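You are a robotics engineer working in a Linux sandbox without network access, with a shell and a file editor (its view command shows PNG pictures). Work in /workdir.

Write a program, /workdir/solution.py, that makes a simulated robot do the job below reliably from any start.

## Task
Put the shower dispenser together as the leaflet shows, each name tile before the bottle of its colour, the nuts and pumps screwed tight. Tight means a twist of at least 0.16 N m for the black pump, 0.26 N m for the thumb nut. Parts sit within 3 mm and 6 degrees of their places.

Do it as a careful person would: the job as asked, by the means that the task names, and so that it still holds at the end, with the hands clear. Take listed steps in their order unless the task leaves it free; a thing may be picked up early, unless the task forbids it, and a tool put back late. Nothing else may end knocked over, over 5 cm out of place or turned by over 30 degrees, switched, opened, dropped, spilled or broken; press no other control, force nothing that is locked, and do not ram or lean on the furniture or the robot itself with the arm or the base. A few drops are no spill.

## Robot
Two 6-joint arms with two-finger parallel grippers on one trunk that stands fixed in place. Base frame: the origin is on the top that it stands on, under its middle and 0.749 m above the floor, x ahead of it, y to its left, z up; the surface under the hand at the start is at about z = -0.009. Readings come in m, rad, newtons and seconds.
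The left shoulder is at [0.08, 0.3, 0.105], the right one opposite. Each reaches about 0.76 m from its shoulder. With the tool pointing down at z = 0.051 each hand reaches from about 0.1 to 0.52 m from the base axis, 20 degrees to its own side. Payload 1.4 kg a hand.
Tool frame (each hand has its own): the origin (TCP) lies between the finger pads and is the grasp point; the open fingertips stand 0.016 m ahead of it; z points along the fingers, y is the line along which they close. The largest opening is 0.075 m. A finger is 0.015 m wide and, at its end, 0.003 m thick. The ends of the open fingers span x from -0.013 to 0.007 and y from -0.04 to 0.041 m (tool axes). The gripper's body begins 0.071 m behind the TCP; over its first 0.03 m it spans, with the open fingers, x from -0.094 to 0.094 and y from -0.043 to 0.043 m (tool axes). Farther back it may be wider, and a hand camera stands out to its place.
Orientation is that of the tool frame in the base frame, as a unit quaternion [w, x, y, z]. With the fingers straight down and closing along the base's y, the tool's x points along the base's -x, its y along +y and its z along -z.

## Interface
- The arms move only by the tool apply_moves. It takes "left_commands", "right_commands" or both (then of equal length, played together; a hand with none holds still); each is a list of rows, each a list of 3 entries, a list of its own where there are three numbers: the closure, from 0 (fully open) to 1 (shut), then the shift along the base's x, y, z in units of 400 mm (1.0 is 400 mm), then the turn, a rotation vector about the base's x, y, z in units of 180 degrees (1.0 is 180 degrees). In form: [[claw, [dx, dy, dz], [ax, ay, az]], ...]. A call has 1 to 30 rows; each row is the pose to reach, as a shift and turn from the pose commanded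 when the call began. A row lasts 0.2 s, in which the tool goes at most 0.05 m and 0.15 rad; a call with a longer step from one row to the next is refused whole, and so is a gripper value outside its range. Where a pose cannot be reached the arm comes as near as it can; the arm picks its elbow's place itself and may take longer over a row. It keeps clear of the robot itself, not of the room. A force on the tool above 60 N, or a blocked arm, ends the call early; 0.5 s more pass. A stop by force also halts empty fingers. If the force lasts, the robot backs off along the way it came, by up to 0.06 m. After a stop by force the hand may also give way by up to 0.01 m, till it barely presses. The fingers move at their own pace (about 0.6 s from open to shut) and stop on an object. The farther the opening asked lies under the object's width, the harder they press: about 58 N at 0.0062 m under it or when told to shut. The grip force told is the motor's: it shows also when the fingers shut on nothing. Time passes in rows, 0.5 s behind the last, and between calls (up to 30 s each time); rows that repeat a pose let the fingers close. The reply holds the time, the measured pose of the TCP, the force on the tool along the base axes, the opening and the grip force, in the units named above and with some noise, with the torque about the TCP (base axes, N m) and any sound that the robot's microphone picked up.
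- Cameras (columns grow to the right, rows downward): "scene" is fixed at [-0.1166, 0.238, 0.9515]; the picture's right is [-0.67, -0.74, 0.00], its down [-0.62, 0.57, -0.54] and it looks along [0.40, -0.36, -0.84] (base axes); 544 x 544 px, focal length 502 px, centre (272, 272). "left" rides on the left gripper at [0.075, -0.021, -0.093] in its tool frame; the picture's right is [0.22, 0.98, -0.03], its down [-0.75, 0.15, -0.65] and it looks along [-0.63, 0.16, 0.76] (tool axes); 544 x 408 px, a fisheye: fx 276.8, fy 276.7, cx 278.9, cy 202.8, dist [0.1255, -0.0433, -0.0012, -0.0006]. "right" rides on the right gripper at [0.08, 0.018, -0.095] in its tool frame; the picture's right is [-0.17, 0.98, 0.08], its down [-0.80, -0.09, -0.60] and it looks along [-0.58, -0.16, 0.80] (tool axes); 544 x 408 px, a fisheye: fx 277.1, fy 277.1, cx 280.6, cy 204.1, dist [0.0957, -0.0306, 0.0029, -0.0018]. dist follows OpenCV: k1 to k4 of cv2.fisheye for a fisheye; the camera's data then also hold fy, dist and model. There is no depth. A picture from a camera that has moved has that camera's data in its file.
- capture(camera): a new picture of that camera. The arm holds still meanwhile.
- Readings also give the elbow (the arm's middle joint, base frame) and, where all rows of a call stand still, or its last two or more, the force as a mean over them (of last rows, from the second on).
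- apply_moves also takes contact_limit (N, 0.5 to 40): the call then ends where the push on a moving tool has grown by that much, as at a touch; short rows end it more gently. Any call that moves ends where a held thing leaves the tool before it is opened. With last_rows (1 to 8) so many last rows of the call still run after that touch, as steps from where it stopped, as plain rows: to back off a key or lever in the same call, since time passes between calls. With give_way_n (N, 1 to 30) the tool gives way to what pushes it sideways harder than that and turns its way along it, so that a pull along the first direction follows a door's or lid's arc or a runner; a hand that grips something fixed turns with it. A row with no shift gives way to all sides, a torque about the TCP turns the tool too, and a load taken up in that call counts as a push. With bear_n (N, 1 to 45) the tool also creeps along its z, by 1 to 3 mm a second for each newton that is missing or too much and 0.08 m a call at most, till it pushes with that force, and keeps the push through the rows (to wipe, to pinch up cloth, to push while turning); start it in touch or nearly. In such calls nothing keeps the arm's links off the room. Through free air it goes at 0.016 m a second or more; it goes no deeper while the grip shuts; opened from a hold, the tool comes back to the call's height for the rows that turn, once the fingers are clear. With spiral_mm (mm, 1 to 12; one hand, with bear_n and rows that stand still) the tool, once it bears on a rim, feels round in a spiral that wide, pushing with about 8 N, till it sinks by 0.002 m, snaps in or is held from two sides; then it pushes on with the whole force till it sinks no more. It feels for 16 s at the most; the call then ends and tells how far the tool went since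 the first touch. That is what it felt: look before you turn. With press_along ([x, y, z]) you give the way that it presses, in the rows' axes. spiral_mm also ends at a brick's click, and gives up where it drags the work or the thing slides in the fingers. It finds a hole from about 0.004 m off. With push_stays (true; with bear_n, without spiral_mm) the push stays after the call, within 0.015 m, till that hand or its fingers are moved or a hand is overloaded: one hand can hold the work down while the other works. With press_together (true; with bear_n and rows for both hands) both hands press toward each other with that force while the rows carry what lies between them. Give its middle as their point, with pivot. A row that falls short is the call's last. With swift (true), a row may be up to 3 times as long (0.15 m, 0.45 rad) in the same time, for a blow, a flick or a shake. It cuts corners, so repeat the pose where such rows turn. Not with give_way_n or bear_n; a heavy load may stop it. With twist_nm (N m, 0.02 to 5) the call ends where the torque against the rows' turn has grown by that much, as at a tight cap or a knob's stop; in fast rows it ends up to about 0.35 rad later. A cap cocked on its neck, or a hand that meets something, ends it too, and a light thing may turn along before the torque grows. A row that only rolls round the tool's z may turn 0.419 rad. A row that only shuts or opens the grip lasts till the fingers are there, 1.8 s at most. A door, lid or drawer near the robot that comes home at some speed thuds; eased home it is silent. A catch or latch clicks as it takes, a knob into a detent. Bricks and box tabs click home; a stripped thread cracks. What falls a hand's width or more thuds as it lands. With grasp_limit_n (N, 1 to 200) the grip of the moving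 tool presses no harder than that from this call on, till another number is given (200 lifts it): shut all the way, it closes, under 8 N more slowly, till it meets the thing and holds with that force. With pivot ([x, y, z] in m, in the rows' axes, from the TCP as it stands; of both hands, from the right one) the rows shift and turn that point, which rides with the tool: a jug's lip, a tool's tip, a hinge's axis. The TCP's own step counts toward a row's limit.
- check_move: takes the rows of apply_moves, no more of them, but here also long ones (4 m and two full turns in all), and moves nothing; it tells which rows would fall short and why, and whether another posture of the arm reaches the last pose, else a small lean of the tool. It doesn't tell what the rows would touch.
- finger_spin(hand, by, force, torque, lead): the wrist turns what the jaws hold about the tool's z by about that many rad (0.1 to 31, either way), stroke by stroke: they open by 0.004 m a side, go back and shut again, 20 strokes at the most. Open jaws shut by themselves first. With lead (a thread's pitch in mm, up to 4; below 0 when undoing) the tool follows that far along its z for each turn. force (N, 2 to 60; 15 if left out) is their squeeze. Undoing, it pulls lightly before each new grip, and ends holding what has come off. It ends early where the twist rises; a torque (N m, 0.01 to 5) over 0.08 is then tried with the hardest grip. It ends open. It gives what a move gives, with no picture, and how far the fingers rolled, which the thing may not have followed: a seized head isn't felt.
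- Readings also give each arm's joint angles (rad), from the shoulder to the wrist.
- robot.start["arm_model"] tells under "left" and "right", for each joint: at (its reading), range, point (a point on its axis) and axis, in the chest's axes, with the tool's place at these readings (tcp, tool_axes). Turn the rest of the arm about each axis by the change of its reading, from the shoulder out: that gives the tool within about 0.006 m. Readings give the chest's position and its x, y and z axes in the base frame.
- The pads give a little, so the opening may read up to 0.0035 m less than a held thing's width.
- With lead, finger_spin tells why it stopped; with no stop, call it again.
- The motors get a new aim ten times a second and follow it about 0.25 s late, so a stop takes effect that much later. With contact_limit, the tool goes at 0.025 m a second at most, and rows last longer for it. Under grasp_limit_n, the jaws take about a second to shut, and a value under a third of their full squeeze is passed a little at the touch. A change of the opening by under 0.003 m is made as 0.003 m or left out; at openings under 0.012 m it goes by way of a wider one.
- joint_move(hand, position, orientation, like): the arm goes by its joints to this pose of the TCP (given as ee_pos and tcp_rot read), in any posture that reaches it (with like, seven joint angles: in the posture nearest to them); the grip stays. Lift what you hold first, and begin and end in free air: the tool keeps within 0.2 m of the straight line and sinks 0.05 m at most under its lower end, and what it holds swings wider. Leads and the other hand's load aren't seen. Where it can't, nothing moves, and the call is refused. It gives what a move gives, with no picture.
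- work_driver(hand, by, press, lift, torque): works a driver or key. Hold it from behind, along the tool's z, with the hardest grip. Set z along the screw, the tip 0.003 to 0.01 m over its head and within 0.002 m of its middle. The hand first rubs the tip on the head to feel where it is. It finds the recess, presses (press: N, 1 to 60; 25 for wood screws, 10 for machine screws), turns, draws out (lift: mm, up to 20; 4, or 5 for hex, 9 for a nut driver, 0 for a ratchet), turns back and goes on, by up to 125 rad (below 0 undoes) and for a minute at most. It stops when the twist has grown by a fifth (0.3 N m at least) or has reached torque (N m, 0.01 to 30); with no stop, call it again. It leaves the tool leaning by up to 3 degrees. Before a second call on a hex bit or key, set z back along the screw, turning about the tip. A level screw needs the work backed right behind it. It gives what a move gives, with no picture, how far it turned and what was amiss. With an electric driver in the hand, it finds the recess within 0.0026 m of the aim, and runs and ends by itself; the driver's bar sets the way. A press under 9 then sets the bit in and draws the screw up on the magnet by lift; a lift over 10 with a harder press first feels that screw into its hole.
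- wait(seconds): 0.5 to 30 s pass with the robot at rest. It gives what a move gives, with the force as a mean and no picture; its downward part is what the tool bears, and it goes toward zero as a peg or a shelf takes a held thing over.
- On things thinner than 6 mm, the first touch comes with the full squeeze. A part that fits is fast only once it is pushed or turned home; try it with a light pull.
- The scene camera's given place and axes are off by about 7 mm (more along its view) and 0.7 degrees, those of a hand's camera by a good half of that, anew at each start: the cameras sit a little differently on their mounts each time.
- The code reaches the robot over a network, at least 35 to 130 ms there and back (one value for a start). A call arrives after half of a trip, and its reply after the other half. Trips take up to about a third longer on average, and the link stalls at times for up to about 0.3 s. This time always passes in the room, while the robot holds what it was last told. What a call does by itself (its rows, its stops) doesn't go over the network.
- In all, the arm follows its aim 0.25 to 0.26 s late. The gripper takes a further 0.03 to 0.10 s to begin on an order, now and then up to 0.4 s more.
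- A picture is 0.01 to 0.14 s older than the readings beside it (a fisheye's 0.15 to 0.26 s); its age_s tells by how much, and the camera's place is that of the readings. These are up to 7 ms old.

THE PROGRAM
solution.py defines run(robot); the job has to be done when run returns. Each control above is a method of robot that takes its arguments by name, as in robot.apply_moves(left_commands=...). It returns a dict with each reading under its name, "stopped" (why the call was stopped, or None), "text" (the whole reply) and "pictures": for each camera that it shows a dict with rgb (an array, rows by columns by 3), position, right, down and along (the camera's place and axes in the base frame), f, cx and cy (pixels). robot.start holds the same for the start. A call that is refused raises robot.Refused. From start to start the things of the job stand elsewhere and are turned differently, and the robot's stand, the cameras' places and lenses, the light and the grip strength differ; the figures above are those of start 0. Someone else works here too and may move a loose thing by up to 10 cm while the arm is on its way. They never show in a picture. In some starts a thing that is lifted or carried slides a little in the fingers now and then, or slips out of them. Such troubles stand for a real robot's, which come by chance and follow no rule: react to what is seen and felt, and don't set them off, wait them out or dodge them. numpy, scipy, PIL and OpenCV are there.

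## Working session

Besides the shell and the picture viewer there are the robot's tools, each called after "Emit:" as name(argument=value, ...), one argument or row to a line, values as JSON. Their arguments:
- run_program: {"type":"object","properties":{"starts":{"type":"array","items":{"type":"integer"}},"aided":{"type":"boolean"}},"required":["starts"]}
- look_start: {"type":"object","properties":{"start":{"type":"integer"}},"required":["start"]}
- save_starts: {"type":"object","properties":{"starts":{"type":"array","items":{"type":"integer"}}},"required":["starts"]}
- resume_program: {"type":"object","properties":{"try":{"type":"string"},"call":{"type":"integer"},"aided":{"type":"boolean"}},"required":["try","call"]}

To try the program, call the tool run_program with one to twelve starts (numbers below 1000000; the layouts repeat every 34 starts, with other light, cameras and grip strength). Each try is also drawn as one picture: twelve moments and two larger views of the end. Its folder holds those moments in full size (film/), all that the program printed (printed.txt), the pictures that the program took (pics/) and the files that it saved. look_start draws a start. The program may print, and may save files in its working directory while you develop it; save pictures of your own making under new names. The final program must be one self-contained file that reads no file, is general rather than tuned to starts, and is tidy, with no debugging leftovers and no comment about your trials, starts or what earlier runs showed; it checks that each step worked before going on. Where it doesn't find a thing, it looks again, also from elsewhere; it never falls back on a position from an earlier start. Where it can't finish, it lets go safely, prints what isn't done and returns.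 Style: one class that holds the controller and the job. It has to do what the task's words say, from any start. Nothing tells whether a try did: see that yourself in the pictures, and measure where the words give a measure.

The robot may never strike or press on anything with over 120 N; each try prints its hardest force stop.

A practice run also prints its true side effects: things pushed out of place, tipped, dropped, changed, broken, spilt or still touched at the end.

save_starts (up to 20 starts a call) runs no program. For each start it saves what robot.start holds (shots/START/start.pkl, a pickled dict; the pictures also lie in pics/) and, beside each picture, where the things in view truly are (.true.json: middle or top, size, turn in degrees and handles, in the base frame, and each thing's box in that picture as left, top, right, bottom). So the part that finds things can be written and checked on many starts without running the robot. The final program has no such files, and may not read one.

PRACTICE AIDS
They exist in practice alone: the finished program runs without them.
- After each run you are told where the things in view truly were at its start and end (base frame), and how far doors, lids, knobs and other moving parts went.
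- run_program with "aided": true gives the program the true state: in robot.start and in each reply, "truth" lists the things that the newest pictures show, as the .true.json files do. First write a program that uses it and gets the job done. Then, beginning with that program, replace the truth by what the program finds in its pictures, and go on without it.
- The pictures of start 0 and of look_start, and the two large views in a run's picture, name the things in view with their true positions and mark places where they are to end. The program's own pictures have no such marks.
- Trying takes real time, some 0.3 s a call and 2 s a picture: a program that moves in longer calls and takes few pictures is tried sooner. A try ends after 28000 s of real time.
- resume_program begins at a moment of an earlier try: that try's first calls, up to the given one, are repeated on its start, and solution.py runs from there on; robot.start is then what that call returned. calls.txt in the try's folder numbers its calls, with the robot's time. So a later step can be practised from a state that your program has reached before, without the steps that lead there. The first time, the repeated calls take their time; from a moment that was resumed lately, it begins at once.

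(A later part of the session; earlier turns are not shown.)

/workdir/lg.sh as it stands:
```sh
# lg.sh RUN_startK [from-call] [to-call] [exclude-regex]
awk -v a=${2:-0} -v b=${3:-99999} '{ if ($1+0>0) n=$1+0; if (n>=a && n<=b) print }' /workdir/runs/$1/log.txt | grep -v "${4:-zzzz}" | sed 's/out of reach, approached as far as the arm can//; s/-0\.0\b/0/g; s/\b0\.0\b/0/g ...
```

Emit:
run_program(
  starts=[0,1,3,4,5,8,10,13,16,19,25,33],
  aided=true,
)

```text
start 0: the program crashed; ended at 2178 s after 1372 calls; force stops 0; side effects: dsp nut is still touched; picture: runs/033_start0/film.png
truly, at the start (base frame, m): orange bottle middle [0.406, 0.202, 0.062], turned 49.0 degrees; orange name tile middle [0.264, 0.168, 0.015], turned -93.0 degrees; cream bottle middle [0.109, -0.017, 0.062], turned -9.0 degrees; cream name tile middle [0.26, 0.088, 0.015], turned -93.0 degrees; teal bottle middle [0.442, -0.17, 0.062], turned -24.0 degrees; teal name tile middle [0.257, 0.007, 0.015], turned 87.0 degrees; locking bar middle [0.185, -0.17, 0.007], turned 92.0 degrees; black pump middle [0.107, -0.559, 0.012], turned -120.0 degrees; black pump middle [0.198, -0.595, 0.004], turned -37.0 degrees; black pump middle [0.455, -0.367, 0.01], turned 59.0 degrees; thumb nut middle [0.085, -0.492, -0.001], turned 129.0 degrees; thumb nut middle [0.176, -0.577, -0.001], turned -165.0 degrees; dispenser stand middle [0.326, -0.236, 0.061], turned -88.0 degrees; tile holder middle [0.26, 0.088, -0.001], turned -93.0 degrees; pump holder middle [0.382, -0.567, 0.104], turned -57.0 degrees; bar rest middle [0.185, -0.17, -0.003], turned -95.0 degrees
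truly, at the end (base frame, m): orange bottle middle [0.34, -0.155, 0.07], turned 1.0 degrees; orange name tile middle [0.264, 0.168, 0.015], turned -93.0 degrees; cream bottle middle [0.343, -0.236, 0.07], turned -177.0 degrees; cream name tile middle [0.26, 0.088, 0.015], turned -93.0 degrees; teal bottle middle [0.345, -0.316, 0.07], turned -88.0 degrees; teal name tile middle [0.257, 0.007, 0.015], turned 87.0 degrees; locking bar middle [0.341, -0.235, 0.117], turned -88.0 degrees; black pump middle [0.107, -0.559, 0.012], turned -120.0 degrees; black pump middle [0.198, -0.595, 0.004], turned -37.0 degrees; black pump middle [0.455, -0.367, 0.01], turned 59.0 degrees; thumb nut middle [0.347, -0.376, 0.135], turned -123.0 degrees; thumb nut middle [0.176, -0.577, -0.001], turned -165.0 degrees; pump holder middle [0.382, -0.567, 0.104], turned -57.0 degrees; dispenser stand middle [0.326, -0.236, 0.061], turned -88.0 degrees; bar rest middle [0.184, -0.17, -0.003], turned -95.0 degrees; leaflet middle [0.626, -0.12, 0.119], turned -84.0 degrees
Mishap: the bottle does not go in
Mishap: the bottle does not go in
Mishap: the bottle does not go in
Traceback (most recent call last):
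  File "solution.py", line 5, in run
    j=begin(robot);j.quick=True;j.run()
                                ~~~~~^^
  File "/workdir/dev/harness.py", line 115, in run
    try: super().run()
         ~~~~~~~~~~~^^
  File "/workdir/dev/sol.py", line 1777, in run
    step()
    ~~~~^^
  File "/workdir/dev/harness.py", line 92, in complete
    try: super().complete(kind)
         ~~~~~~~~~~~~~~~~^^^^^^
  File "/workdir/dev/sol.py", line 1761, in complete
    self.advance(kind)
    ~~~~~~~~~~~~^^^^^^
  File "/workdir/dev/harness.py", line 102, in advance
    try: super().advance(kind)
         ~~~~~~~~~~~~~~~^^^^^^
  File "/workdir/dev/sol.py", line 1718, in advance
    return self.screw(part)
           ~~~~~~~~~~^^^^^^
  File "/workdir/dev/harness.py", line 83, in screw
    m=s.plan_stroke(part);s.stroke(m);s.stroke(m);part.tight=True;return
                          ~~~~~~~~^^^
  File "/workdir/dev/harness.py", line 80, in stroke
    r=super().stroke(m);s.log('stroke',m.part.kind,'%.2f'%(m.part.turned/2/np.pi),'RESISTED'*r,s.truth(KEY[m.part.kind],m.part.seat));return r
  File "/workdir/dev/sol.py", line 1674, in stroke
    lead = 0.8 * DEAD_BAND * np.tanh(np.diff(aims, axis=0) / 0.0033)
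           ~~~~~~~~~~~~~~~~^~~~~~~~~~~~~~~~~~~~~~~~~~~~~~~~~~~~~~~~~
ValueError: operands could not be broadcast together with shapes (2,6) (22,6)

start 1: the program ran to its end; ended at 3499 s after 2186 calls; force stops 0; side effects: none; picture: runs/033_start1/film.png
truly, at the start (base frame, m): orange bottle middle [0.548, 0.301, 0.058], turned 127.0 degrees; orange name tile middle [0.304, 0.329, 0.014], turned 58.0 degrees; cream bottle middle [0.407, -0.017, 0.058], turned 25.0 degrees; cream name tile middle [0.264, 0.264, 0.014], turned 58.0 degrees; teal bottle middle [0.153, 0.199, 0.058], turned 147.0 degrees; teal name tile middle [0.345, 0.393, 0.014], turned 58.0 degrees; locking bar middle [0.145, -0.005, 0.008], turned 84.0 degrees; black pump middle [0.293, -0.344, 0.013], turned -178.0 degrees; black pump middle [0.34, -0.464, 0.013], turned -91.0 degrees; black pump middle [0.187, -0.368, 0.018], turned -75.0 degrees; thumb nut middle [0.152, -0.327, -0.002], turned 18.0 degrees; thumb nut middle [0.539, -0.293, -0.002], turned -42.0 degrees; pump holder middle [0.295, -0.285, 0.041], turned -57.0 degrees; tile holder middle [0.304, 0.329, -0.001], turned -122.0 degrees; dispenser stand middle [0.281, 0.005, 0.057], turned -96.0 degrees; leaflet middle [0.616, -0.016, 0.116], turned -91.0 degrees
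truly, at the end (base frame, m): orange bottle middle [0.305, 0.079, 0.066], turned -7.0 degrees; orange name tile middle [0.304, 0.329, 0.014], turned 58.0 degrees; cream bottle middle [0.297, 0.003, 0.066], turned 83.0 degrees; cream name tile middle [0.264, 0.264, 0.014], turned 58.0 degrees; teal bottle middle [0.403, -0.136, 0.058], turned 144.0 degrees; teal name tile middle [0.345, 0.393, 0.014], turned 58.0 degrees; locking bar middle [0.145, -0.005, 0.008], turned 84.0 degrees; black pump middle [0.293, -0.344, 0.013], turned -178.0 degrees; black pump middle [0.34, -0.464, 0.013], turned -91.0 degrees; black pump middle [0.187, -0.368, 0.018], turned -75.0 degrees; thumb nut middle [0.152, -0.327, -0.002], turned 18.0 degrees; thumb nut middle [0.539, -0.293, -0.002], turned -42.0 degrees; pump holder middle [0.295, -0.285, 0.041], turned -57.0 degrees; tile holder middle [0.304, 0.329, -0.001], turned -122.0 degrees
Mishap: the bottle does not go in
Mishap: the bottle does not go in
Mishap: the bottle does not go in
Mishap: the bottle does not go in
Mishap: the bottle does not go in
Stopped: gave up
Not done: 1 x bottle, 1 x bar, 2 x nut, 3 x pump, 3 x tile

start 3: the program ran to its end; ended at 2943 s after 1879 calls; force stops 0; side effects: none; picture: runs/033_start3/film.png
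truly, at the start (base frame, m): orange bottle middle [0.253, 0.372, 0.063], turned 36.0 degrees; orange name tile middle [0.221, 0.277, 0.018], turned 84.0 degrees; cream bottle middle [0.438, 0.291, 0.063], turned -68.0 degrees; cream name tile middle [0.205, 0.12, 0.018], turned 84.0 degrees; teal bottle middle [0.45, -0.113, 0.063], turned 122.0 degrees; teal name tile middle [0.213, 0.198, 0.018], turned 84.0 degrees; locking bar middle [0.205, -0.089, 0.011], turned -87.0 degrees; black pump middle [0.319, -0.301, 0.023], turned -15.0 degrees; black pump middle [0.49, -0.322, 0.007], turned -18.0 degrees; black pump middle [0.174, -0.482, 0.022], turned 94.0 degrees; thumb nut middle [0.162, -0.357, 0.002], turned 13.0 degrees; thumb nut middle [0.142, -0.111, 0.002], turned -10.0 degrees; pump holder middle [0.363, -0.396, 0.046], turned -87.0 degrees; tile holder middle [0.213, 0.198, 0.002], turned -96.0 degrees; dispenser stand middle [0.322, -0.088, 0.062], turned -86.0 degrees; leaflet middle [0.626, -0.129, 0.123], turned -90.0 degrees
truly, at the end (base frame, m): orange bottle middle [0.403, 0.41, 0.063], turned -28.0 degrees; orange name tile middle [0.221, 0.277, 0.018], turned 84.0 degrees; cream bottle middle [0.438, 0.291, 0.063], turned -68.0 degrees; teal bottle middle [0.249, -0.411, 0.063], turned 61.0 degrees; teal name tile middle [0.213, 0.198, 0.018], turned 84.0 degrees; locking bar middle [0.205, -0.089, 0.011], turned -87.0 degrees; black pump middle [0.319, -0.301, 0.023], turned -15.0 degrees; black pump middle [0.49, -0.322, 0.007], turned -18.0 degrees; black pump middle [0.174, -0.482, 0.022], turned 94.0 degrees; thumb nut middle [0.162, -0.357, 0.002], turned 13.0 degrees; thumb nut middle [0.142, -0.111, 0.002], turned -10.0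 degrees; pump holder middle [0.363, -0.396, 0.046], turned -87.0 degrees; tile holder middle [0.213, 0.198, 0.002], turned -96.0 degrees
Mishap: the bottle does not go in
Mishap: the bottle does not go in
Mishap: the bottle does not go in
Mishap: the bottle does not go in
Mishap: the bottle does not go in
Stopped: gave up
Not done: 3 x bottle, 1 x bar, 2 x nut, 3 x pump, 3 x tile

start 4: the program ran to its end; ended at 2912 s after 1964 calls; force stops 0; side effects: none; picture: runs/033_start4/film.png
truly, at the start (base frame, m): orange bottle middle [0.485, 0.574, 0.059], turned 154.0 degrees; orange name tile middle [0.33, 0.611, 0.016], turned 77.0 degrees; cream bottle middle [0.13, 0.378, 0.059], turned -178.0 degrees; cream name tile middle [0.295, 0.465, 0.016], turned 77.0 degrees; teal bottle middle [0.144, 0.548, 0.059], turned -144.0 degrees; teal name tile middle [0.312, 0.538, 0.016], turned 77.0 degrees; locking bar middle [0.246, 0.223, 0.009], turned 85.0 degrees; black pump middle [0.215, 0.039, 0.005], turned 48.0 degrees; black pump middle [0.488, 0.278, 0.02], turned 43.0 degrees; black pump middle [0.254, -0.115, 0.005], turned -69.0 degrees; thumb nut middle [0.125, 0.049, 0.0], turned -155.0 degrees; thumb nut middle [0.517, 0.185, 0.0], turned -7.0 degrees; dispenser stand middle [0.344, 0.208, 0.058], turned -95.0 degrees; pump holder middle [0.402, -0.128, 0.043], turned -113.0 degrees; bar rest middle [0.246, 0.223, 0.0], turned -94.0 degrees; tile holder middle [0.312, 0.538, 0.001], turned -103.0 degrees
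truly, at the end (base frame, m): orange bottle middle [0.489, 0.116, 0.059], turned 40.0 degrees; orange name tile middle [0.33, 0.611, 0.016], turned 77.0 degrees; cream bottle middle [0.13, 0.378, 0.059], turned -178.0 degrees; cream name tile middle [0.295, 0.465, 0.016], turned 77.0 degrees; teal name tile middle [0.312, 0.538, 0.016], turned 77.0 degrees; locking bar middle [0.246, 0.223, 0.009], turned 85.0 degrees; black pump middle [0.488, 0.278, 0.02], turned 43.0 degrees; thumb nut middle [0.517, 0.185, 0.0], turned -7.0 degrees; dispenser stand middle [0.345, 0.221, 0.058], turned -93.0 degrees; bar rest middle [0.246, 0.223, 0.0], turned -94.0 degrees
Mishap: the bottle does not go in
Mishap: the bottle does not go in
Mishap: the bottle does not go in
Mishap: the bottle does not go in
Mishap: the bottle does not go in
Stopped: gave up
Not done: 3 x bottle, 1 x bar, 2 x nut, 3 x pump, 3 x tile

start 5: the program ran to its end; ended at 3011 s after 1876 calls; force stops 0; side effects: none; picture: runs/033_start5/film.png
truly, at the start (base frame, m): orange bottle middle [0.486, 0.44, 0.058], turned 30.0 degrees; orange name tile middle [0.477, 0.317, 0.014], turned 35.0 degrees; cream bottle middle [0.321, 0.398, 0.058], turned -33.0 degrees; cream name tile middle [0.415, 0.273, 0.014], turned 35.0 degrees; teal bottle middle [0.607, 0.294, 0.058], turned 47.0 degrees; teal name tile middle [0.539, 0.361, 0.014], turned 35.0 degrees; locking bar middle [0.205, 0.169, 0.009], turned 43.0 degrees; black pump middle [0.137, -0.111, 0.008], turned 26.0 degrees; black pump middle [-0.05, -0.129, 0.013], turned 74.0 degrees; black pump middle [0.003, 0.17, 0.011], turned 37.0 degrees; thumb nut middle [0.35, 0.001, -0.002], turned 35.0 degrees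; thumb nut middle [-0.043, 0.089, -0.002], turned -85.0 degrees; tile holder middle [0.477, 0.317, -0.001], turned -145.0 degrees; bar rest middle [0.205, 0.17, -0.002], turned -136.0 degrees; dispenser stand middle [0.268, 0.056, 0.057], turned -134.0 degrees; pump holder middle [0.035, -0.144, 0.042], turned -145.0 degrees
truly, at the end (base frame, m): orange bottle middle [0.271, 0.392, 0.058], turned -58.0 degrees; orange name tile middle [0.477, 0.317, 0.014], turned 35.0 degrees; cream bottle middle [0.362, 0.428, 0.058], turned -100.0 degrees; cream name tile middle [0.415, 0.273, 0.014], turned 35.0 degrees; teal bottle middle [0.607, 0.294, 0.058], turned 47.0 degrees; teal name tile middle [0.539, 0.361, 0.014], turned 35.0 degrees; locking bar middle [0.198, 0.175, 0.009], turned 47.0 degrees; black pump middle [0.137, -0.111, 0.008], turned 26.0 degrees; black pump middle [-0.05, -0.129, 0.013], turned 74.0 degrees; black pump middle [0.003, 0.17, 0.011], turned 37.0 degrees; thumb nut middle [0.394, 0.064, -0.002], turned 35.0 degrees; thumb nut middle [-0.043, 0.089, -0.002], turned -85.0 degrees
Mishap: the bottle does not go in
Mishap: the bottle does not go in
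Mishap: the bottle does not go in
Mishap: the bottle does not go in
Mishap: the bottle does not go in
Stopped: gave up
Not done: 3 x bottle, 1 x bar, 2 x nut, 3 x pump, 3 x tile

start 8: the program ran to its end; ended at 2950 s after 2023 calls; force stops 0; side effects: none; picture: runs/033_start8/film.png
truly, at the start (base frame, m): orange bottle middle [0.351, -0.011, 0.064], turned -105.0 degrees; orange name tile middle [0.287, 0.041, 0.02], turned 92.0 degrees; cream bottle middle [0.438, 0.011, 0.064], turned 178.0 degrees; cream name tile middle [0.284, 0.117, 0.02], turned 92.0 degrees; teal bottle middle [0.425, 0.171, 0.064], turned 25.0 degrees; teal name tile middle [0.281, 0.193, 0.02], turned 92.0 degrees; locking bar middle [0.242, -0.243, 0.013], turned -88.0 degrees; black pump middle [0.232, -0.607, 0.011], turned 49.0 degrees; black pump middle [0.174, -0.483, 0.024], turned -62.0 degrees; black pump middle [0.178, -0.658, 0.013], turned -96.0 degrees; thumb nut middle [0.308, -0.606, 0.004], turned 128.0 degrees; thumb nut middle [0.437, -0.178, 0.004], turned 56.0 degrees; dispenser stand middle [0.348, -0.216, 0.063], turned -87.0 degrees; bar rest middle [0.243, -0.239, 0.003], turned -80.0 degrees; tile holder middle [0.284, 0.117, 0.005], turned -88.0 degrees; pump holder middle [0.431, -0.552, 0.103], turned 97.0 degrees
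truly, at the end (base frame, m): orange bottle middle [0.109, 0.002, 0.064], turned 53.0 degrees; orange name tile middle [0.287, 0.041, 0.02], turned 92.0 degrees; cream bottle middle [0.409, 0.032, 0.064], turned -136.0 degrees; cream name tile middle [0.284, 0.117, 0.02], turned 92.0 degrees; teal bottle middle [0.425, 0.171, 0.064], turned 25.0 degrees; teal name tile middle [0.281, 0.193, 0.02], turned 92.0 degrees; locking bar middle [0.242, -0.243, 0.013], turned -88.0 degrees; black pump middle [0.178, -0.658, 0.013], turned -96.0 degrees; thumb nut middle [0.437, -0.178, 0.004], turned 56.0 degrees; bar rest middle [0.243, -0.239, 0.003], turned -80.0 degrees; dispenser stand middle [0.348, -0.216, 0.063], turned -87.0 degrees; pump holder middle [0.431, -0.552, 0.103], turned 97.0 degrees
Mishap: the bottle does not go in
Mishap: the bottle does not go in
Mishap: the bottle does not go in
Mishap: the bottle does not go in
Mishap: the bottle does not go in
Stopped: gave up
Not done: 3 x bottle, 1 x bar, 2 x nut, 3 x pump, 3 x tile

start 10: the program crashed; ended at 2800 s after 1764 calls; force stops 0; side effects: dsp nut is still touched; picture: runs/033_start10/film.png
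truly, at the start (base frame, m): orange bottle middle [0.298, 0.483, 0.071], turned 74.0 degrees; orange name tile middle [0.157, 0.575, 0.024], turned -80.0 degrees; cream bottle middle [0.277, 0.734, 0.071], turned -150.0 degrees; cream name tile middle [0.172, 0.495, 0.024], turned -80.0 degrees; teal bottle middle [0.341, 0.568, 0.071], turned 27.0 degrees; teal name tile middle [0.142, 0.655, 0.024], turned 100.0 degrees; locking bar middle [0.194, 0.243, 0.016], turned 95.0 degrees; black pump middle [0.279, -0.18, 0.021], turned -84.0 degrees; black pump middle [0.14, 0.034, 0.021], turned 136.0 degrees; black pump middle [0.327, -0.037, 0.023], turned -92.0 degrees; thumb nut middle [0.177, 0.01, 0.007], turned 153.0 degrees; thumb nut middle [0.129, 0.193, 0.007], turned -173.0 degrees; dispenser stand middle [0.321, 0.238, 0.069], turned -83.0 degrees; leaflet middle [0.605, 0.292, 0.137], turned -86.0 degrees; pump holder middle [0.315, -0.08, 0.053], turned -68.0 degrees; bar rest middle [0.194, 0.243, 0.006], turned -85.0 degrees
truly, at the end (base frame, m): orange bottle middle [0.328, 0.321, 0.079], turned 7.0 degrees; orange name tile middle [0.157, 0.575, 0.024], turned -80.0 degrees; cream bottle middle [0.338, 0.24, 0.079], turned -173.0 degrees; cream name tile middle [0.172, 0.495, 0.024], turned -80.0 degrees; teal bottle middle [0.348, 0.159, 0.079], turned -84.0 degrees; teal name tile middle [0.142, 0.655, 0.024], turned 100.0 degrees; locking bar middle [0.337, 0.239, 0.126], turned 97.0 degrees; black pump middle [0.279, -0.18, 0.021], turned -84.0 degrees; black pump middle [0.14, 0.034, 0.021], turned 135.0 degrees; black pump middle [0.328, -0.038, 0.021], turned -87.0 degrees; thumb nut middle [0.177, 0.01, 0.007], turned 153.0 degrees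; thumb nut middle [0.355, 0.101, 0.143], turned 109.0 degrees; dispenser stand middle [0.321, 0.238, 0.069], turned -83.0 degrees; pump holder middle [0.315, -0.08, 0.053], turned -68.0 degrees; bar rest middle [0.194, 0.243, 0.006], turned -85.0 degrees; leaflet middle [0.605, 0.292, 0.137], turned -86.0 degrees
Mishap: the bottle does not go in
Mishap: the bottle does not go in
Mishap: the bottle does not go in
Mishap: something keeps the fingers from the bar
Traceback (most recent call last):
  File "solution.py", line 5, in run
    j=begin(robot);j.quick=True;j.run()
                                ~~~~~^^
  File "/workdir/dev/harness.py", line 115, in run
    try: super().run()
         ~~~~~~~~~~~^^
  File "/workdir/dev/sol.py", line 1777, in run
    step()
    ~~~~^^
  File "/workdir/dev/harness.py", line 92, in complete
    try: super().complete(kind)
         ~~~~~~~~~~~~~~~~^^^^^^
  File "/workdir/dev/sol.py", line 1761, in complete
    self.advance(kind)
    ~~~~~~~~~~~~^^^^^^
  File "/workdir/dev/harness.py", line 102, in advance
    try: super().advance(kind)
         ~~~~~~~~~~~~~~~^^^^^^
  File "/workdir/dev/sol.py", line 1718, in advance
    return self.screw(part)
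           ~~~~~~~~~~^^^^^^
  File "/workdir/dev/harness.py", line 83, in screw
    m=s.plan_stroke(part);s.stroke(m);s.stroke(m);part.tight=True;return
                          ~~~~~~~~^^^
  File "/workdir/dev/harness.py", line 80, in stroke
    r=super().stroke(m);s.log('stroke',m.part.kind,'%.2f'%(m.part.turned/2/np.pi),'RESISTED'*r,s.truth(KEY[m.part.kind],m.part.seat));return r
  File "/workdir/dev/sol.py", line 1674, in stroke
    lead = 0.8 * DEAD_BAND * np.tanh(np.diff(aims, axis=0) / 0.0033)
           ~~~~~~~~~~~~~~~~^~~~~~~~~~~~~~~~~~~~~~~~~~~~~~~~~~~~~~~~~
ValueError: operands could not be broadcast together with shapes (2,6) (20,6)

start 13: the program ran to its end; ended at 2846 s after 1927 calls; force stops 0; side effects: none; picture: runs/033_start13/film.png
truly, at the start (base frame, m): orange bottle middle [0.212, 0.225, 0.059], turned 102.0 degrees; orange name tile middle [0.371, 0.161, 0.016], turned 96.0 degrees; cream bottle middle [0.085, 0.119, 0.059], turned 86.0 degrees; cream name tile middle [0.379, 0.086, 0.016], turned 96.0 degrees; teal bottle middle [0.103, -0.166, 0.059], turned 179.0 degrees; teal name tile middle [0.362, 0.236, 0.016], turned 96.0 degrees; locking bar middle [0.228, -0.166, 0.009], turned 89.0 degrees; black pump middle [0.419, -0.31, 0.014], turned 18.0 degrees; black pump middle [0.443, -0.177, 0.014], turned 14.0 degrees; black pump middle [0.281, -0.581, 0.02], turned 10.0 degrees; thumb nut middle [0.369, -0.318, 0.0], turned 10.0 degrees; thumb nut middle [0.195, -0.422, 0.0], turned -151.0 degrees; tile holder middle [0.371, 0.161, 0.0], turned -84.0 degrees; dispenser stand middle [0.33, -0.148, 0.058], turned -93.0 degrees; pump holder middle [0.367, -0.508, 0.098], turned 106.0 degrees; bar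 rest middle [0.224, -0.168, -0.001], turned -91.0 degrees
truly, at the end (base frame, m): orange bottle middle [0.416, 0.395, 0.059], turned 95.0 degrees; orange name tile middle [0.371, 0.161, 0.016], turned 96.0 degrees; cream bottle middle [0.286, -0.371, 0.059], turned -59.0 degrees; cream name tile middle [0.379, 0.086, 0.016], turned 96.0 degrees; teal bottle middle [0.103, -0.166, 0.059], turned 179.0 degrees; teal name tile middle [0.362, 0.236, 0.016], turned 96.0 degrees; locking bar middle [0.228, -0.166, 0.009], turned 89.0 degrees; black pump middle [0.419, -0.31, 0.014], turned 16.0 degrees; black pump middle [0.443, -0.177, 0.014], turned 14.0 degrees; black pump middle [0.281, -0.581, 0.02], turned 10.0 degrees; thumb nut middle [0.195, -0.422, 0.0], turned -151.0 degrees; pump holder middle [0.367, -0.508, 0.098], turned 106.0 degrees
Mishap: the bottle does not go in
Mishap: the bottle does not go in
Mishap: the bottle does not go in
Mishap: the bottle does not go in
Mishap: the bottle does not go in
Stopped: gave up
Not done: 3 x bottle, 1 x bar, 2 x nut, 3 x pump, 3 x tile

start 16: the program crashed; ended at 740 s after 367 calls; force stops 0; side effects: dsp nut is still touched; picture: runs/033_start16/film.png
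truly, at the start (base frame, m): orange bottle middle [0.359, 0.56, 0.054], turned 99.0 degrees; orange name tile middle [0.147, 0.588, 0.014], turned -81.0 degrees; cream bottle middle [0.302, 0.501, 0.054], turned -19.0 degrees; cream name tile middle [0.158, 0.519, 0.014], turned -81.0 degrees; teal bottle middle [0.375, 0.399, 0.054], turned -2.0 degrees; teal name tile middle [0.169, 0.449, 0.014], turned 99.0 degrees; locking bar middle [0.166, 0.257, 0.008], turned 89.0 degrees; black pump middle [0.243, -0.074, 0.011], turned 165.0 degrees; black pump middle [0.367, -0.209, 0.012], turned 50.0 degrees; black pump middle [0.347, 0.04, 0.011], turned 55.0 degrees; thumb nut middle [0.049, 0.071, -0.001], turned 56.0 degrees; thumb nut middle [0.15, -0.173, -0.001], turned 77.0 degrees; dispenser stand middle [0.313, 0.189, 0.053], turned -73.0 degrees; pump holder middle [0.346, -0.09, 0.039], turned -84.0 degrees; leaflet middle [0.613, 0.187, 0.127], turned -86.0 degrees; bar rest middle [0.166, 0.257, -0.001], turned -91.0 degrees
truly, at the end (base frame, m): orange bottle middle [0.306, 0.261, 0.062], turned 18.0 degrees; orange name tile middle [0.147, 0.588, 0.014], turned -81.0 degrees; cream bottle middle [0.327, 0.194, 0.062], turned -73.0 degrees; cream name tile middle [0.158, 0.519, 0.014], turned -81.0 degrees; teal bottle middle [0.348, 0.125, 0.062], turned -73.0 degrees; teal name tile middle [0.169, 0.449, 0.014], turned 99.0 degrees; locking bar middle [0.326, 0.193, 0.102], turned -73.0 degrees; black pump middle [0.367, -0.209, 0.012], turned 50.0 degrees; black pump middle [0.347, 0.04, 0.011], turned 55.0 degrees; thumb nut middle [0.049, 0.071, -0.001], turned 56.0 degrees; thumb nut middle [0.363, 0.077, 0.118], turned 68.0 degrees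; dispenser stand middle [0.313, 0.189, 0.053], turned -73.0 degrees; pump holder middle [0.346, -0.09, 0.039], turned -84.0 degrees; leaflet middle [0.613, 0.187, 0.127], turned -86.0 degrees; bar rest middle [0.166, 0.257, -0.001], turned -91.0 degrees
Traceback (most recent call last):
  File "solution.py", line 5, in run
    j=begin(robot);j.quick=True;j.run()
                                ~~~~~^^
  File "/workdir/dev/harness.py", line 115, in run
    try: super().run()
         ~~~~~~~~~~~^^
  File "/workdir/dev/sol.py", line 1777, in run
    step()
    ~~~~^^
  File "/workdir/dev/harness.py", line 92, in complete
    try: super().complete(kind)
         ~~~~~~~~~~~~~~~~^^^^^^
  File "/workdir/dev/sol.py", line 1761, in complete
    self.advance(kind)
    ~~~~~~~~~~~~^^^^^^
  File "/workdir/dev/harness.py", line 102, in advance
    try: super().advance(kind)
         ~~~~~~~~~~~~~~~^^^^^^
  File "/workdir/dev/sol.py", line 1718, in advance
    return self.screw(part)
           ~~~~~~~~~~^^^^^^
  File "/workdir/dev/harness.py", line 83, in screw
    m=s.plan_stroke(part);s.stroke(m);s.stroke(m);part.tight=True;return
                          ~~~~~~~~^^^
  File "/workdir/dev/harness.py", line 80, in stroke
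    r=super().stroke(m);s.log('stroke',m.part.kind,'%.2f'%(m.part.turned/2/np.pi),'RESISTED'*r,s.truth(KEY[m.part.kind],m.part.seat));return r
  File "/workdir/dev/sol.py", line 1674, in stroke
    lead = 0.8 * DEAD_BAND * np.tanh(np.diff(aims, axis=0) / 0.0033)
           ~~~~~~~~~~~~~~~~^~~~~~~~~~~~~~~~~~~~~~~~~~~~~~~~~~~~~~~~~
ValueError: operands could not be broadcast together with shapes (2,6) (22,6)

start 19: the program crashed; ended at 906 s after 502 calls; force stops 0; side effects: dsp nut is still touched; picture: runs/033_start19/film.png
truly, at the start (base frame, m): orange bottle middle [0.289, 0.543, 0.064], turned -13.0 degrees; orange name tile middle [0.194, 0.589, 0.017], turned 98.0 degrees; cream bottle middle [0.463, 0.555, 0.064], turned -104.0 degrees; cream name tile middle [0.183, 0.669, 0.017], turned 98.0 degrees; teal bottle middle [0.117, 0.523, 0.064], turned -78.0 degrees; teal name tile middle [0.205, 0.509, 0.017], turned 98.0 degrees; locking bar middle [0.188, 0.288, 0.009], turned 94.0 degrees; black pump middle [0.178, -0.092, 0.014], turned 140.0 degrees; black pump middle [0.126, 0.133, 0.018], turned 24.0 degrees; black pump middle [0.255, 0.062, 0.016], turned 76.0 degrees; thumb nut middle [0.454, 0.065, 0.001], turned 73.0 degrees; thumb nut middle [0.301, -0.137, 0.001], turned -93.0 degrees; dispenser stand middle [0.295, 0.295, 0.063], turned -83.0 degrees; leaflet middle [0.584, 0.268, 0.12], turned -87.0 degrees; bar rest middle [0.191, 0.287, -0.001], turned -86.0 degrees; pump holder middle [0.363, -0.019, 0.047], turned -65.0 degrees
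truly, at the end (base frame, m): orange bottle middle [0.302, 0.378, 0.073], turned 7.0 degrees; orange name tile middle [0.194, 0.589, 0.017], turned 98.0 degrees; cream bottle middle [0.312, 0.297, 0.073], turned -173.0 degrees; cream name tile middle [0.183, 0.669, 0.017], turned 98.0 degrees; teal bottle middle [0.321, 0.217, 0.073], turned -172.0 degrees; teal name tile middle [0.205, 0.509, 0.017], turned 98.0 degrees; locking bar middle [0.31, 0.297, 0.119], turned -83.0 degrees; black pump middle [0.178, -0.092, 0.014], turned 140.0 degrees; black pump middle [0.126, 0.133, 0.018], turned 24.0 degrees; black pump middle [0.255, 0.062, 0.016], turned 76.0 degrees; thumb nut middle [0.454, 0.065, 0.001], turned 73.0 degrees; thumb nut middle [0.329, 0.158, 0.138], turned -66.0 degrees; dispenser stand middle [0.295, 0.295, 0.063], turned -83.0 degrees; pump holder middle [0.363, -0.019, 0.047], turned -65.0 degrees; bar rest middle [0.191, 0.287, -0.001], turned -86.0 degrees; leaflet middle [0.584, 0.268, 0.12], turned -87.0 degrees
Traceback (most recent call last):
  File "solution.py", line 5, in run
    j=begin(robot);j.quick=True;j.run()
                                ~~~~~^^
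  File "/workdir/dev/harness.py", line 115, in run
    try: super().run()
         ~~~~~~~~~~~^^
  File "/workdir/dev/sol.py", line 1777, in run
    step()
    ~~~~^^
  File "/workdir/dev/harness.py", line 92, in complete
    try: super().complete(kind)
         ~~~~~~~~~~~~~~~~^^^^^^
  File "/workdir/dev/sol.py", line 1761, in complete
    self.advance(kind)
    ~~~~~~~~~~~~^^^^^^
  File "/workdir/dev/harness.py", line 102, in advance
    try: super().advance(kind)
         ~~~~~~~~~~~~~~~^^^^^^
  File "/workdir/dev/sol.py", line 1718, in advance
    return self.screw(part)
           ~~~~~~~~~~^^^^^^
  File "/workdir/dev/harness.py", line 83, in screw
    m=s.plan_stroke(part);s.stroke(m);s.stroke(m);part.tight=True;return
                          ~~~~~~~~^^^
  File "/workdir/dev/harness.py", line 80, in stroke
    r=super().stroke(m);s.log('stroke',m.part.kind,'%.2f'%(m.part.turned/2/np.pi),'RESISTED'*r,s.truth(KEY[m.part.kind],m.part.seat));return r
  File "/workdir/dev/sol.py", line 1674, in stroke
    lead = 0.8 * DEAD_BAND * np.tanh(np.diff(aims, axis=0) / 0.0033)
           ~~~~~~~~~~~~~~~~^~~~~~~~~~~~~~~~~~~~~~~~~~~~~~~~~~~~~~~~~
ValueError: operands could not be broadcast together with shapes (2,6) (20,6)

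start 25: the program ran to its end; ended at 2948 s after 1986 calls; force stops 0; side effects: none; picture: runs/033_start25/film.png
truly, at the start (base frame, m): orange bottle middle [0.308, 0.426, 0.066], turned -148.0 degrees; orange name tile middle [0.221, 0.53, 0.021], turned -86.0 degrees; cream bottle middle [0.05, 0.478, 0.066], turned 99.0 degrees; cream name tile middle [0.227, 0.452, 0.021], turned 94.0 degrees; teal bottle middle [0.346, 0.574, 0.066], turned 4.0 degrees; teal name tile middle [0.234, 0.374, 0.021], turned 95.0 degrees; locking bar middle [0.174, 0.14, 0.015], turned 91.0 degrees; black pump middle [0.32, -0.143, 0.01], turned -39.0 degrees; black pump middle [0.58, -0.124, 0.019], turned -105.0 degrees; black pump middle [0.154, -0.076, 0.01], turned -83.0 degrees; thumb nut middle [0.287, -0.143, 0.005], turned 109.0 degrees; leaflet middle [0.522, 0.26, 0.123], turned -86.0 degrees; pump holder middle [0.52, -0.159, 0.05], turned -120.0 degrees; dispenser stand middle [0.316, 0.127, 0.065], turned -77.0 degrees; tile holder middle [0.227, 0.452, 0.006], turned -86.0 degrees; bar rest middle [0.17, 0.136, 0.004], turned -82.0 degrees
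truly, at the end (base frame, m): orange bottle middle [0.315, 0.207, 0.075], turned 103.0 degrees; orange name tile middle [0.221, 0.53, 0.021], turned -86.0 degrees; cream bottle middle [0.369, 0.438, 0.066], turned 63.0 degrees; cream name tile middle [0.227, 0.452, 0.021], turned 94.0 degrees; teal bottle middle [0.346, 0.346, 0.066], turned -29.0 degrees; teal name tile middle [0.234, 0.374, 0.021], turned 95.0 degrees; locking bar middle [0.174, 0.14, 0.015], turned 91.0 degrees; black pump middle [0.32, -0.143, 0.01], turned -39.0 degrees; black pump middle [0.58, -0.124, 0.019], turned -105.0 degrees; black pump middle [0.154, -0.076, 0.01], turned -83.0 degrees; thumb nut middle [0.287, -0.143, 0.005], turned 109.0 degrees; leaflet middle [0.522, 0.26, 0.123], turned -86.0 degrees
Mishap: the bottle does not go in
Mishap: the bottle does not go in
Mishap: the bottle does not go in
Mishap: the bottle does not go in
Mishap: the bottle does not go in
Stopped: gave up
Not done: 2 x bottle, 1 x bar, 2 x nut, 3 x pump, 3 x tile

start 33: the program ran to its end; ended at 3035 s after 1921 calls; force stops 0; side effects: none; picture: runs/033_start33/film.png
truly, at the start (base frame, m): orange bottle middle [0.462, 0.389, 0.061], turned -168.0 degrees; orange name tile middle [0.293, 0.299, 0.016], turned 68.0 degrees; cream bottle middle [0.441, 0.226, 0.061], turned 138.0 degrees; cream name tile middle [0.352, 0.441, 0.016], turned 68.0 degrees; teal bottle middle [0.173, 0.326, 0.061], turned -163.0 degrees; teal name tile middle [0.322, 0.37, 0.016], turned 68.0 degrees; locking bar middle [0.174, 0.07, 0.01], turned 86.0 degrees; black pump middle [0.149, -0.111, 0.009], turned -47.0 degrees; black pump middle [0.456, -0.225, 0.005], turned -123.0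 degrees; black pump middle [0.2, -0.326, 0.005], turned 11.0 degrees; thumb nut middle [0.205, -0.174, 0.001], turned 151.0 degrees; pump holder middle [0.324, -0.311, 0.044], turned -75.0 degrees; tile holder middle [0.322, 0.37, 0.001], turned -112.0 degrees; dispenser stand middle [0.327, 0.033, 0.06], turned -93.0 degrees; bar rest middle [0.176, 0.073, 0.0], turned -91.0 degrees; leaflet middle [0.631, 0.027, 0.133], turned -93.0 degrees
truly, at the end (base frame, m): orange bottle middle [0.432, 0.003, 0.061], turned 144.0 degrees; orange name tile middle [0.293, 0.299, 0.016], turned 68.0 degrees; cream bottle middle [0.389, 0.353, 0.061], turned 154.0 degrees; cream name tile middle [0.352, 0.441, 0.016], turned 68.0 degrees; teal bottle middle [0.173, 0.326, 0.061], turned -163.0 degrees; teal name tile middle [0.322, 0.37, 0.016], turned 68.0 degrees; locking bar middle [0.174, 0.07, 0.01], turned 86.0 degrees; black pump middle [0.149, -0.111, 0.009], turned -47.0 degrees; black pump middle [0.456, -0.225, 0.005], turned -123.0 degrees; black pump middle [0.2, -0.326, 0.005], turned 11.0 degrees; thumb nut middle [0.205, -0.174, 0.001], turned 151.0 degrees; pump holder middle [0.324, -0.311, 0.044], turned -75.0 degrees; tile holder middle [0.322, 0.37, 0.001], turned -112.0 degrees
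Mishap: the bottle does not go in
Mishap: the bottle does not go in
Mishap: the bottle does not go in
Mishap: the bottle does not go in
Mishap: the bottle does not go in
Stopped: gave up
Not done: 3 x bottle, 1 x bar, 2 x nut, 3 x pump, 3 x tile
```

```bash
cd /workdir; ./lg.sh 033_start3 115 260 | cut -c1-140 | head -70
```

```text
120 t295 STOCK s=1.047 cpu 57 [2 1 0] stand: 5 pump holder: 5 tile holder: 2 bar: 4 bottle: 3 5 3 tile: 3 2 4 pump: 6 5 5 nut: 4 5
126 t315 refit3 bottle 0.69 [0.6 0 -0.1 | 0 0 0.1] true off 3 tilt 0/0
132 t330 refit3 bottle 0.58 [-0.9 -1.2 -0.8 | 0.4 -0.1 -0.3] true off 7 tilt 0/0
138 t342 refit3 bottle 0.68 [0.4 -1.2 -0.4 | -0.1 -0.1 -0.3] true off 4 tilt 0/0
138 t342 TAKE bottle right cost 1.3 lean -20 w50 [ 0.446 -0.118  0.   ] 
142 t353 refit1 bottle 0.68 [1.0 1.5 0.4 | 0 0 0.7] true off 5 tilt 0/0
143 t355 settle 1 [-0.6 -3.4 2.6 | -0.1 -0.3 -0.9] -> [-0.1 -0.1 2.2 | 0.9 -0.3 0.4]
145 t359 settle 1 [0.9 -1.7 5.4 | 0.4 -0.4 0.1] -> [-0.4 -0.4 3.3 | 0.8 0.2 0.1]
146 t360 width 49.7 of 49.8
149 t367 stand1 0.85 n91 [-0.6 -1.0 0.4 | 0 -0.1 -0.1] z 0.2
149 t367 held 0.68 [0.3 -0.3 0.5 | 0.5 -0.1 -0.5]
149 t367 OVER kin 35.0 [-4.0 4.1 34.0 | 0.9 0.4 0.4] teal bottle (-2 4) foot 42 yaw -90 tilt 1
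150 t368 settle 1 [2.1 3.6 6.2 | 0 0.4 0.4] -> [0.9 0.8 1.8 | -1.0 1.4 -1.1]
151 t368 stand1 0.85 n93 [0.4 0.5 0 | 0 0 -0.1] z 0.2
151 t368 held 0.69 [0.6 -0.7 -0.5 | 0.6 0.5 0.2]
151 t368 OVER kin 29.6 [-0.1 3.0 29.9 | 0.3 -1.0 -1.4] teal bottle (0 3) foot 37 yaw -92 tilt 1
156 t376 settle 5 [2.0 -0.1 4.9 | -1.2 0.4 -1.4] -> [0.5 0.4 0.4 | -1.3 1.2 -1.1]
159 t380 stand1 0.84 n86 [-0.3 0.1 0 | 0 0 0.1] z 0.1
159 t380 held 0.72 [0.2 -0.2 -0.2 | 0.3 0.2 0.3]
159 t380 OVER kin 18.6 [0.3 -0.1 18.7 | -1.7 -1.6 -1.6] teal bottle (-1 2) foot 25 yaw -91 tilt 2
165 t390 settle 5 [-0.4 -1.0 -1.0 | -1.6 1.4 -1.6] -> [-0.1 0.1 1.4 | -1.1 1.0 -1.0]
168 t394 stand1 0.83 n87 [0.3 -0.1 0.2 | 0 -0.1 0] z 0.3
168 t394 held 0.73 [-0.1 -0.1 -0.1 | 0.1 0 0.3]
168 t394 OVER kin 19.3 [-0.5 0.5 19.2 | -1.5 -1.5 -1.2] teal bottle (-1 3) foot 26 yaw -91 tilt 2
173 t402 settle 4 [1.9 0.7 0.9 | -1.4 1.0 -1.2] -> [0.2 0.2 0.3 | -1.4 1.2 0.3]
176 t406 stand1 0.82 n85 [-0.1 -0.1 -0.4 | 0 0 0] z -0.1
176 t406 held 0.77 [0.3 -0.1 0.1 | 0.1 0.3 0.1]
176 t406 OVER kin 19.2 [0 -1.0 19.4 | -1.5 -1.7 0.3] teal bottle (-1 1) foot 26 yaw -89 tilt 2
186 t421 settle 9 [-3.0 0.6 -1.5 | -1.8 1.5 0.2] -> [-0.1 -0.2 1.1 | -1.5 0.5 1.4]
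189 t425 stand1 0.84 n84 [-0.3 0.1 0.1 | 0 0 0] z 0
189 t425 held 0.71 [-0.4 -0.2 -0.1 | 0.2 -0.2 0.2]
189 t425 OVER kin 18.8 [0.7 0.5 18.9 | -1.2 -1.4 1.2] teal bottle (-0 2) foot 26 yaw -88 tilt 2
191 t429 settle 1 [1.1 -2.8 -2.0 | -1.5 1.0 1.1] -> [0.4 0.3 0.2 | -0.7 1.1 0.8]
194 t433 stand1 0.84 n84 [0.1 -0.2 -0.3 | 0 0 0] z -0.3
194 t433 held 0.74 [0.1 0 0.2 | 0 -0.1 0.3]
194 t433 OVER kin 20.6 [-1.2 -0.3 20.7 | -1.2 -0.7 0.5] teal bottle (-1 1) foot 28 yaw -88 tilt 2
204 t448 settle 9 [0.5 3.1 -1.1 | -0.9 1.4 0.5] -> [0.3 0.3 1.2 | -1.6 1.2 -1.4]
207 t452 stand1 0.83 n88 [-0.2 0.1 0.2 | 0 0 0] z -0.1
207 t452 held 0.78 [0.3 0 -0.2 | 0 0.1 0.2]
207 t452 OVER kin 20.5 [1.7 -1.7 20.4 | -1.8 -1.7 -1.5] teal bottle (1 1) foot 27 yaw -90 tilt 2
210 t457 settle 2 [-3.9 -2.7 -0.5 | -1.8 1.7 -1.5] -> [0.4 0.3 -0.4 | -1.1 0.8 -0.5]
213 t461 stand1 0.82 n88 [0 0.3 0.1 | 0 0 0] z 0
213 t461 held 0.70 [-0.6 -0.3 0.3 | 0.2 -0.5 0.1]
213 t461 OVER kin 21.6 [-1.8 3.8 21.4 | -0.4 -0.5 -0.7] teal bottle (-2 4) foot 29 yaw -89 tilt 1
218 t469 settle 4 [6.6 1.2 1.1 | -0.5 0.3 -0.7] -> [0.2 -0.2 1.0 | -0.8 1.2 0.7]
221 t473 stand1 0.84 n83 [0.1 -0.8 -0.3 | 0 0.1 -0.1] z -0.3
221 t473 held 0.75 [0.9 0.2 -0.6 | -0.2 0.7 -0.1]
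221 t473 OVER kin 20.2 [0.2 -2.8 20.8 | -1.5 -1.7 1.0] teal bottle (-1 -1) foot 28 yaw -87 tilt 2
222 t476 PECK bottle mouth 20.9 8 False
222 t476 RETRY bottle
227 t483 stand1 0.81 n84 [-0.2 0.9 0.4 | 0 0 0.2] z 0.1
227 t483 stand1 0.83 n183 [0.1 0.5 -0.5 | 0 0 0.1] z -0.4
227 t483 held 0.82 [-0.5 0.4 0.5 | -0.4 -0.6 -0.5]
227 t483 OVER kin 33.9 [-1.9 2.0 33.2 | -0.5 -0.7 1.6] teal bottle (-2 3) foot 41 yaw -87 tilt 1
228 t485 settle 1 [0.2 1.4 5.4 | -1.3 1.7 1.6] -> [-0.1 0.4 1.0 | -1.6 2.4 1.7]
230 t485 stand1 0.80 n87 [0.1 0 0.2 | 0 -0.1 0.1] z 0.3
230 t485 stand1 0.84 n180 [-0.1 0.6 -0.7 | 0 0.1 0] z -0.4
230 t485 held 0.81 [0.2 0.1 0.1 | -0.1 0 -0.3]
230 t485 OVER kin 28.8 [-0.8 1.3 28.5 | -1.3 -1.0 1.9] teal bottle (-2 3) foot 36 yaw -87 tilt 2
239 t499 settle 9 [0.3 0.5 3.5 | -1.4 2.0 1.9] -> [0.6 0.5 1.5 | -1.5 2.5 0.3]
243 t503 stand1 0.81 n87 [-0.3 -0.6 -0.3 | 0 0.1 -0.1] z 0
243 t503 stand1 0.82 n180 [0.2 1.3 -0.4 | 0 0 0.2] z -0.4
243 t503 held 0.70 [0.5 0.2 -0.2 | -0.2 0.2 -0.2]
243 t503 OVER kin 18.4 [0.5 -0.3 18.8 | -3.4 -1.7 0.6] teal bottle (-1 4) foot 25 yaw -89 tilt 4
253 t518 settle 9 [-0.2 -1.0 -1.3 | -1.9 3.1 0.6] -> [0.1 0.2 0.7 | -1.6 2.7 0.9]
257 t522 stand1 0.77 n84 [-0.3 0.3 -0.1 | 0 0 0.1] z -0.1
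257 t522 stand1 0.83 n179 [0.5 1.0 -0.3 | 0 0 0.1] z -0.4
257 t522 held 0.78 [-0.2 -0.1 0 | 0 -0.1 -0.2]
257 t522 OVER kin 20.8 [0.1 0.6 20.9 | -2.8 -1.5 1.0] teal bottle (-2 4) foot 27 yaw -89 tilt 3
```

```bash
cd /workdir && sed -n 155,160p runs/033_start3/calls.txt | cut -c1-400; for s in 0 1 3 4 5 8 10 13 16 19 25 33; do echo "== $s: $(grep PECK runs/033_start$s/log.txt | awk '{printf "%s%s%s ", substr($4,1,2),$7,substr($8,1,1)}')"; done; ./lg.sh 033_start16 115 260 'stand1\|held\|refit' | cut -c1-140 | head -50
```

```text
155 374.6 s apply_moves
156 376.1 s apply_moves
157 378.1 s apply_moves
158 380.1 s apply_moves
159 380.3 s capture
160 382.4 s apply_moves
== 0: bo4T bo8F bo1T bo8F bo8F bo8F bo8F bo8F bo8F bo8F bo8F bo8F bo1T ba1T ba1T nu1T 
== 1: bo8F bo8F bo8F bo8F bo8F bo8F bo8F bo8F bo8F bo8F bo2T bo8F bo2T bo8F bo8F bo8F bo8F bo8F bo8F 
== 3: bo8F bo8F bo8F bo8F bo8F bo8F bo8F bo8F bo8F bo8F bo8F bo8F bo8F bo8F bo8F 
== 4: bo8F bo8F bo8F bo8F bo8F bo8F bo8F bo8F bo8F bo8F bo8F bo8F bo8F bo8F bo8F 
== 5: bo8F bo8F bo8F bo8F bo8F bo8F bo8F bo8F bo8F bo8F bo8F bo8F bo8F bo8F bo8F 
== 8: bo8F bo8F bo8F bo8F bo8F bo8F bo8F bo8F bo8F bo8F bo8F bo8F bo8F bo8F bo8F 
== 10: bo1T bo2T bo8F bo8F bo8F bo8F bo8F bo8F bo8F bo8F bo8F bo8F bo3T bo7T ba1T ba5T nu1T 
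== 13: bo8F bo8F bo8F bo8F bo8F bo8F bo8F bo8F bo8F bo8F bo8F bo8F bo8F bo8F bo8F 
== 16: bo4T bo2T bo1T ba1T ba1T nu1T 
== 19: bo8F bo1T bo4T bo1T ba1T ba1T nu1T 
== 25: bo8F bo8F bo8F bo8F bo1T bo8F bo8F bo8F bo8F bo8F bo8F bo8F bo8F bo8F bo8F bo8F bo8F 
== 33: bo8F bo8F bo8F bo8F bo8F bo8F bo8F bo8F bo8F bo8F bo8F bo8F bo8F bo8F bo8F 
129 t324 TAKE bottle left cost 1.1 lean -20 w45 [0.374 0.4   0.   ] 
133 t337 settle 0 [-0.5 0.2 0.5 | 0 -0.1 0.2] -> [-0.5 0.2 0.5 | 0 -0.1 0.2]
136 t342 settle 2 [-2.3 -1.3 1.5 | -0.2 0.3 -0.3] -> [0.7 -0.5 0.4 | 0 -0.1 -0.3]
137 t344 width 44.8 of 44.7
140 t350 OVER kin 34.3 [1.1 0.4 32.7 | 0.5 -1.1 0.2] teal bottle (-1 0) foot 39 yaw 1 tilt 2
142 t353 settle 2 [-0.8 0 7.0 | -0.3 0.3 0.2] -> [-0.7 0.4 1.2 | 0.2 1.0 0.1]
143 t353 OVER kin 26.8 [0.9 0.3 26.3 | 0.1 -0.9 0.1] teal bottle (-1 0) foot 33 yaw 1 tilt 2
150 t363 settle 7 [-0.3 -0.2 3.7 | -0.5 0.3 0.1] -> [-0.1 0.2 0.2 | -0.2 0.6 -0.8]
153 t367 OVER kin 15.4 [-0.2 -0.3 15.5 | -0.9 -0.1 -0.8] teal bottle (-1 0) foot 22 yaw 0 tilt 1
157 t373 settle 3 [-0.5 -1.3 -1.3 | -0.4 0.6 -0.9] -> [0.3 0.2 0.9 | -0.3 0.3 0.4]
160 t377 OVER kin 17.7 [-0.2 0.9 17.9 | -0.5 -0.5 0.6] teal bottle (-2 2) foot 25 yaw 1 tilt 1
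164 t384 settle 3 [2.1 0.3 -0.1 | -0.7 0.2 0.5] -> [-0.3 0 -0.5 | -0.9 0.7 -0.6]
167 t388 OVER kin 17.8 [-0.1 -1.2 17.7 | -0.9 -0.6 -0.5] teal bottle (-1 -1) foot 24 yaw 0 tilt 1
172 t395 settle 4 [-2.3 0.1 -0.6 | -0.8 0.6 -0.5] -> [-0.2 0.3 -0.4 | -0.9 0.4 0.2]
175 t399 OVER kin 14.7 [0.3 0 14.4 | -0.9 -0.5 0.3] teal bottle (-1 1) foot 21 yaw 1 tilt 1
175 t399 PECK bottle mouth 18.8 4 True
183 t412 stand2 0.72 n336 [0 -0.9 -0.5 | 0.2 0 0.2] z -0.4
183 t412 SEATED teal bottle (1 -0) foot 7 yaw 0 tilt 0 want foot 8
183 t412 TAKE bottle left cost 1.4 lean -10 w45 [ 0.358  0.56  -0.   ] 
187 t422 settle 1 [-0.6 -2.2 1.3 | 0.1 -0.2 -1.1] -> [0.9 0.8 0.7 | 0.8 -0.3 0]
189 t426 settle 1 [-1.4 0 2.2 | 0.4 -0.1 0] -> [-0.3 -0.1 -1.2 | 0 0 -0.2]
190 t427 width 44.8 of 44.7
193 t435 OVER kin 30.6 [-0.1 -0.8 31.7 | 0.2 0.3 0.4] orange bottle (0 -2) foot 39 yaw 91 tilt 0
196 t440 settle 3 [-3.2 0.4 6.1 | 0.7 1.7 0.4] -> [0.4 0 -0.2 | 1.2 2.2 0.4]
197 t440 OVER kin 25.5 [2.2 1.8 25.8 | -0.3 0.6 -0.1] orange bottle (3 1) foot 32 yaw 90 tilt 1
206 t453 settle 9 [1.0 -1.3 3.1 | 0.7 1.4 -0.1] -> [0.7 0.4 1.5 | 0.8 1.8 0.3]
209 t457 OVER kin 14.9 [-0.6 -0.6 15.0 | -2.6 1.4 -0.4] orange bottle (1 2) foot 20 yaw 91 tilt 3
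219 t471 settle 9 [0.3 -0.8 0 | 0.3 2.0 -0.3] -> [0.6 0.3 1.2 | 0.3 1.8 0.2]
222 t475 OVER kin 11.2 [0.4 -0.5 11.8 | -3.2 0.5 0] orange bottle (1 3) foot 16 yaw 91 tilt 4
222 t475 PECK bottle mouth 18.8 2 True
230 t489 stand2 0.73 n639 [-0.2 -1.9 0 | -0.2 -0.1 0.1] z -0.2
230 t489 SEATED orange bottle (-0 -1) foot 7 yaw 91 tilt 0 want foot 8
230 t489 TAKE bottle left cost 1.7 lean -0 w45 [0.301 0.502 0.   ] 
233 t497 settle 0 [-0.2 -2.0 -0.7 | 0.3 0 -0.5] -> [-0.2 -2.0 -0.7 | 0.3 0 -0.5]
235 t501 settle 1 [-1.4 -0.3 0.7 | 0.2 0.1 -0.1] -> [-0.1 0.6 0.4 | 0.3 -0.2 -0.1]
236 t502 width 44.8 of 44.7
239 t510 OVER kin 30.8 [0 -0.1 30.9 | -0.1 -0.2 0.4] cream bottle (0 -0) foot 38 yaw 0 tilt 0
241 t513 settle 2 [-2.0 1.0 5.2 | 0.4 1.4 0.4] -> [0.2 -0.2 0.7 | 0.7 1.6 0.3]
242 t513 OVER kin 26.4 [1.7 1.5 26.0 | -0.3 -0.1 0.1] cream bottle (2 2) foot 33 yaw 0 tilt 0
251 t525 settle 9 [0.9 -0.6 3.4 | 0.2 1.0 0.2] -> [0.6 -0.6 1.5 | 0.4 1.3 0.4]
254 t529 OVER kin 11.8 [-1.7 -0.9 12.4 | -2.2 2.3 0.1] cream bottle (2 1) foot 17 yaw 0 tilt 3
254 t529 PECK bottle mouth 18.8 1 True
```

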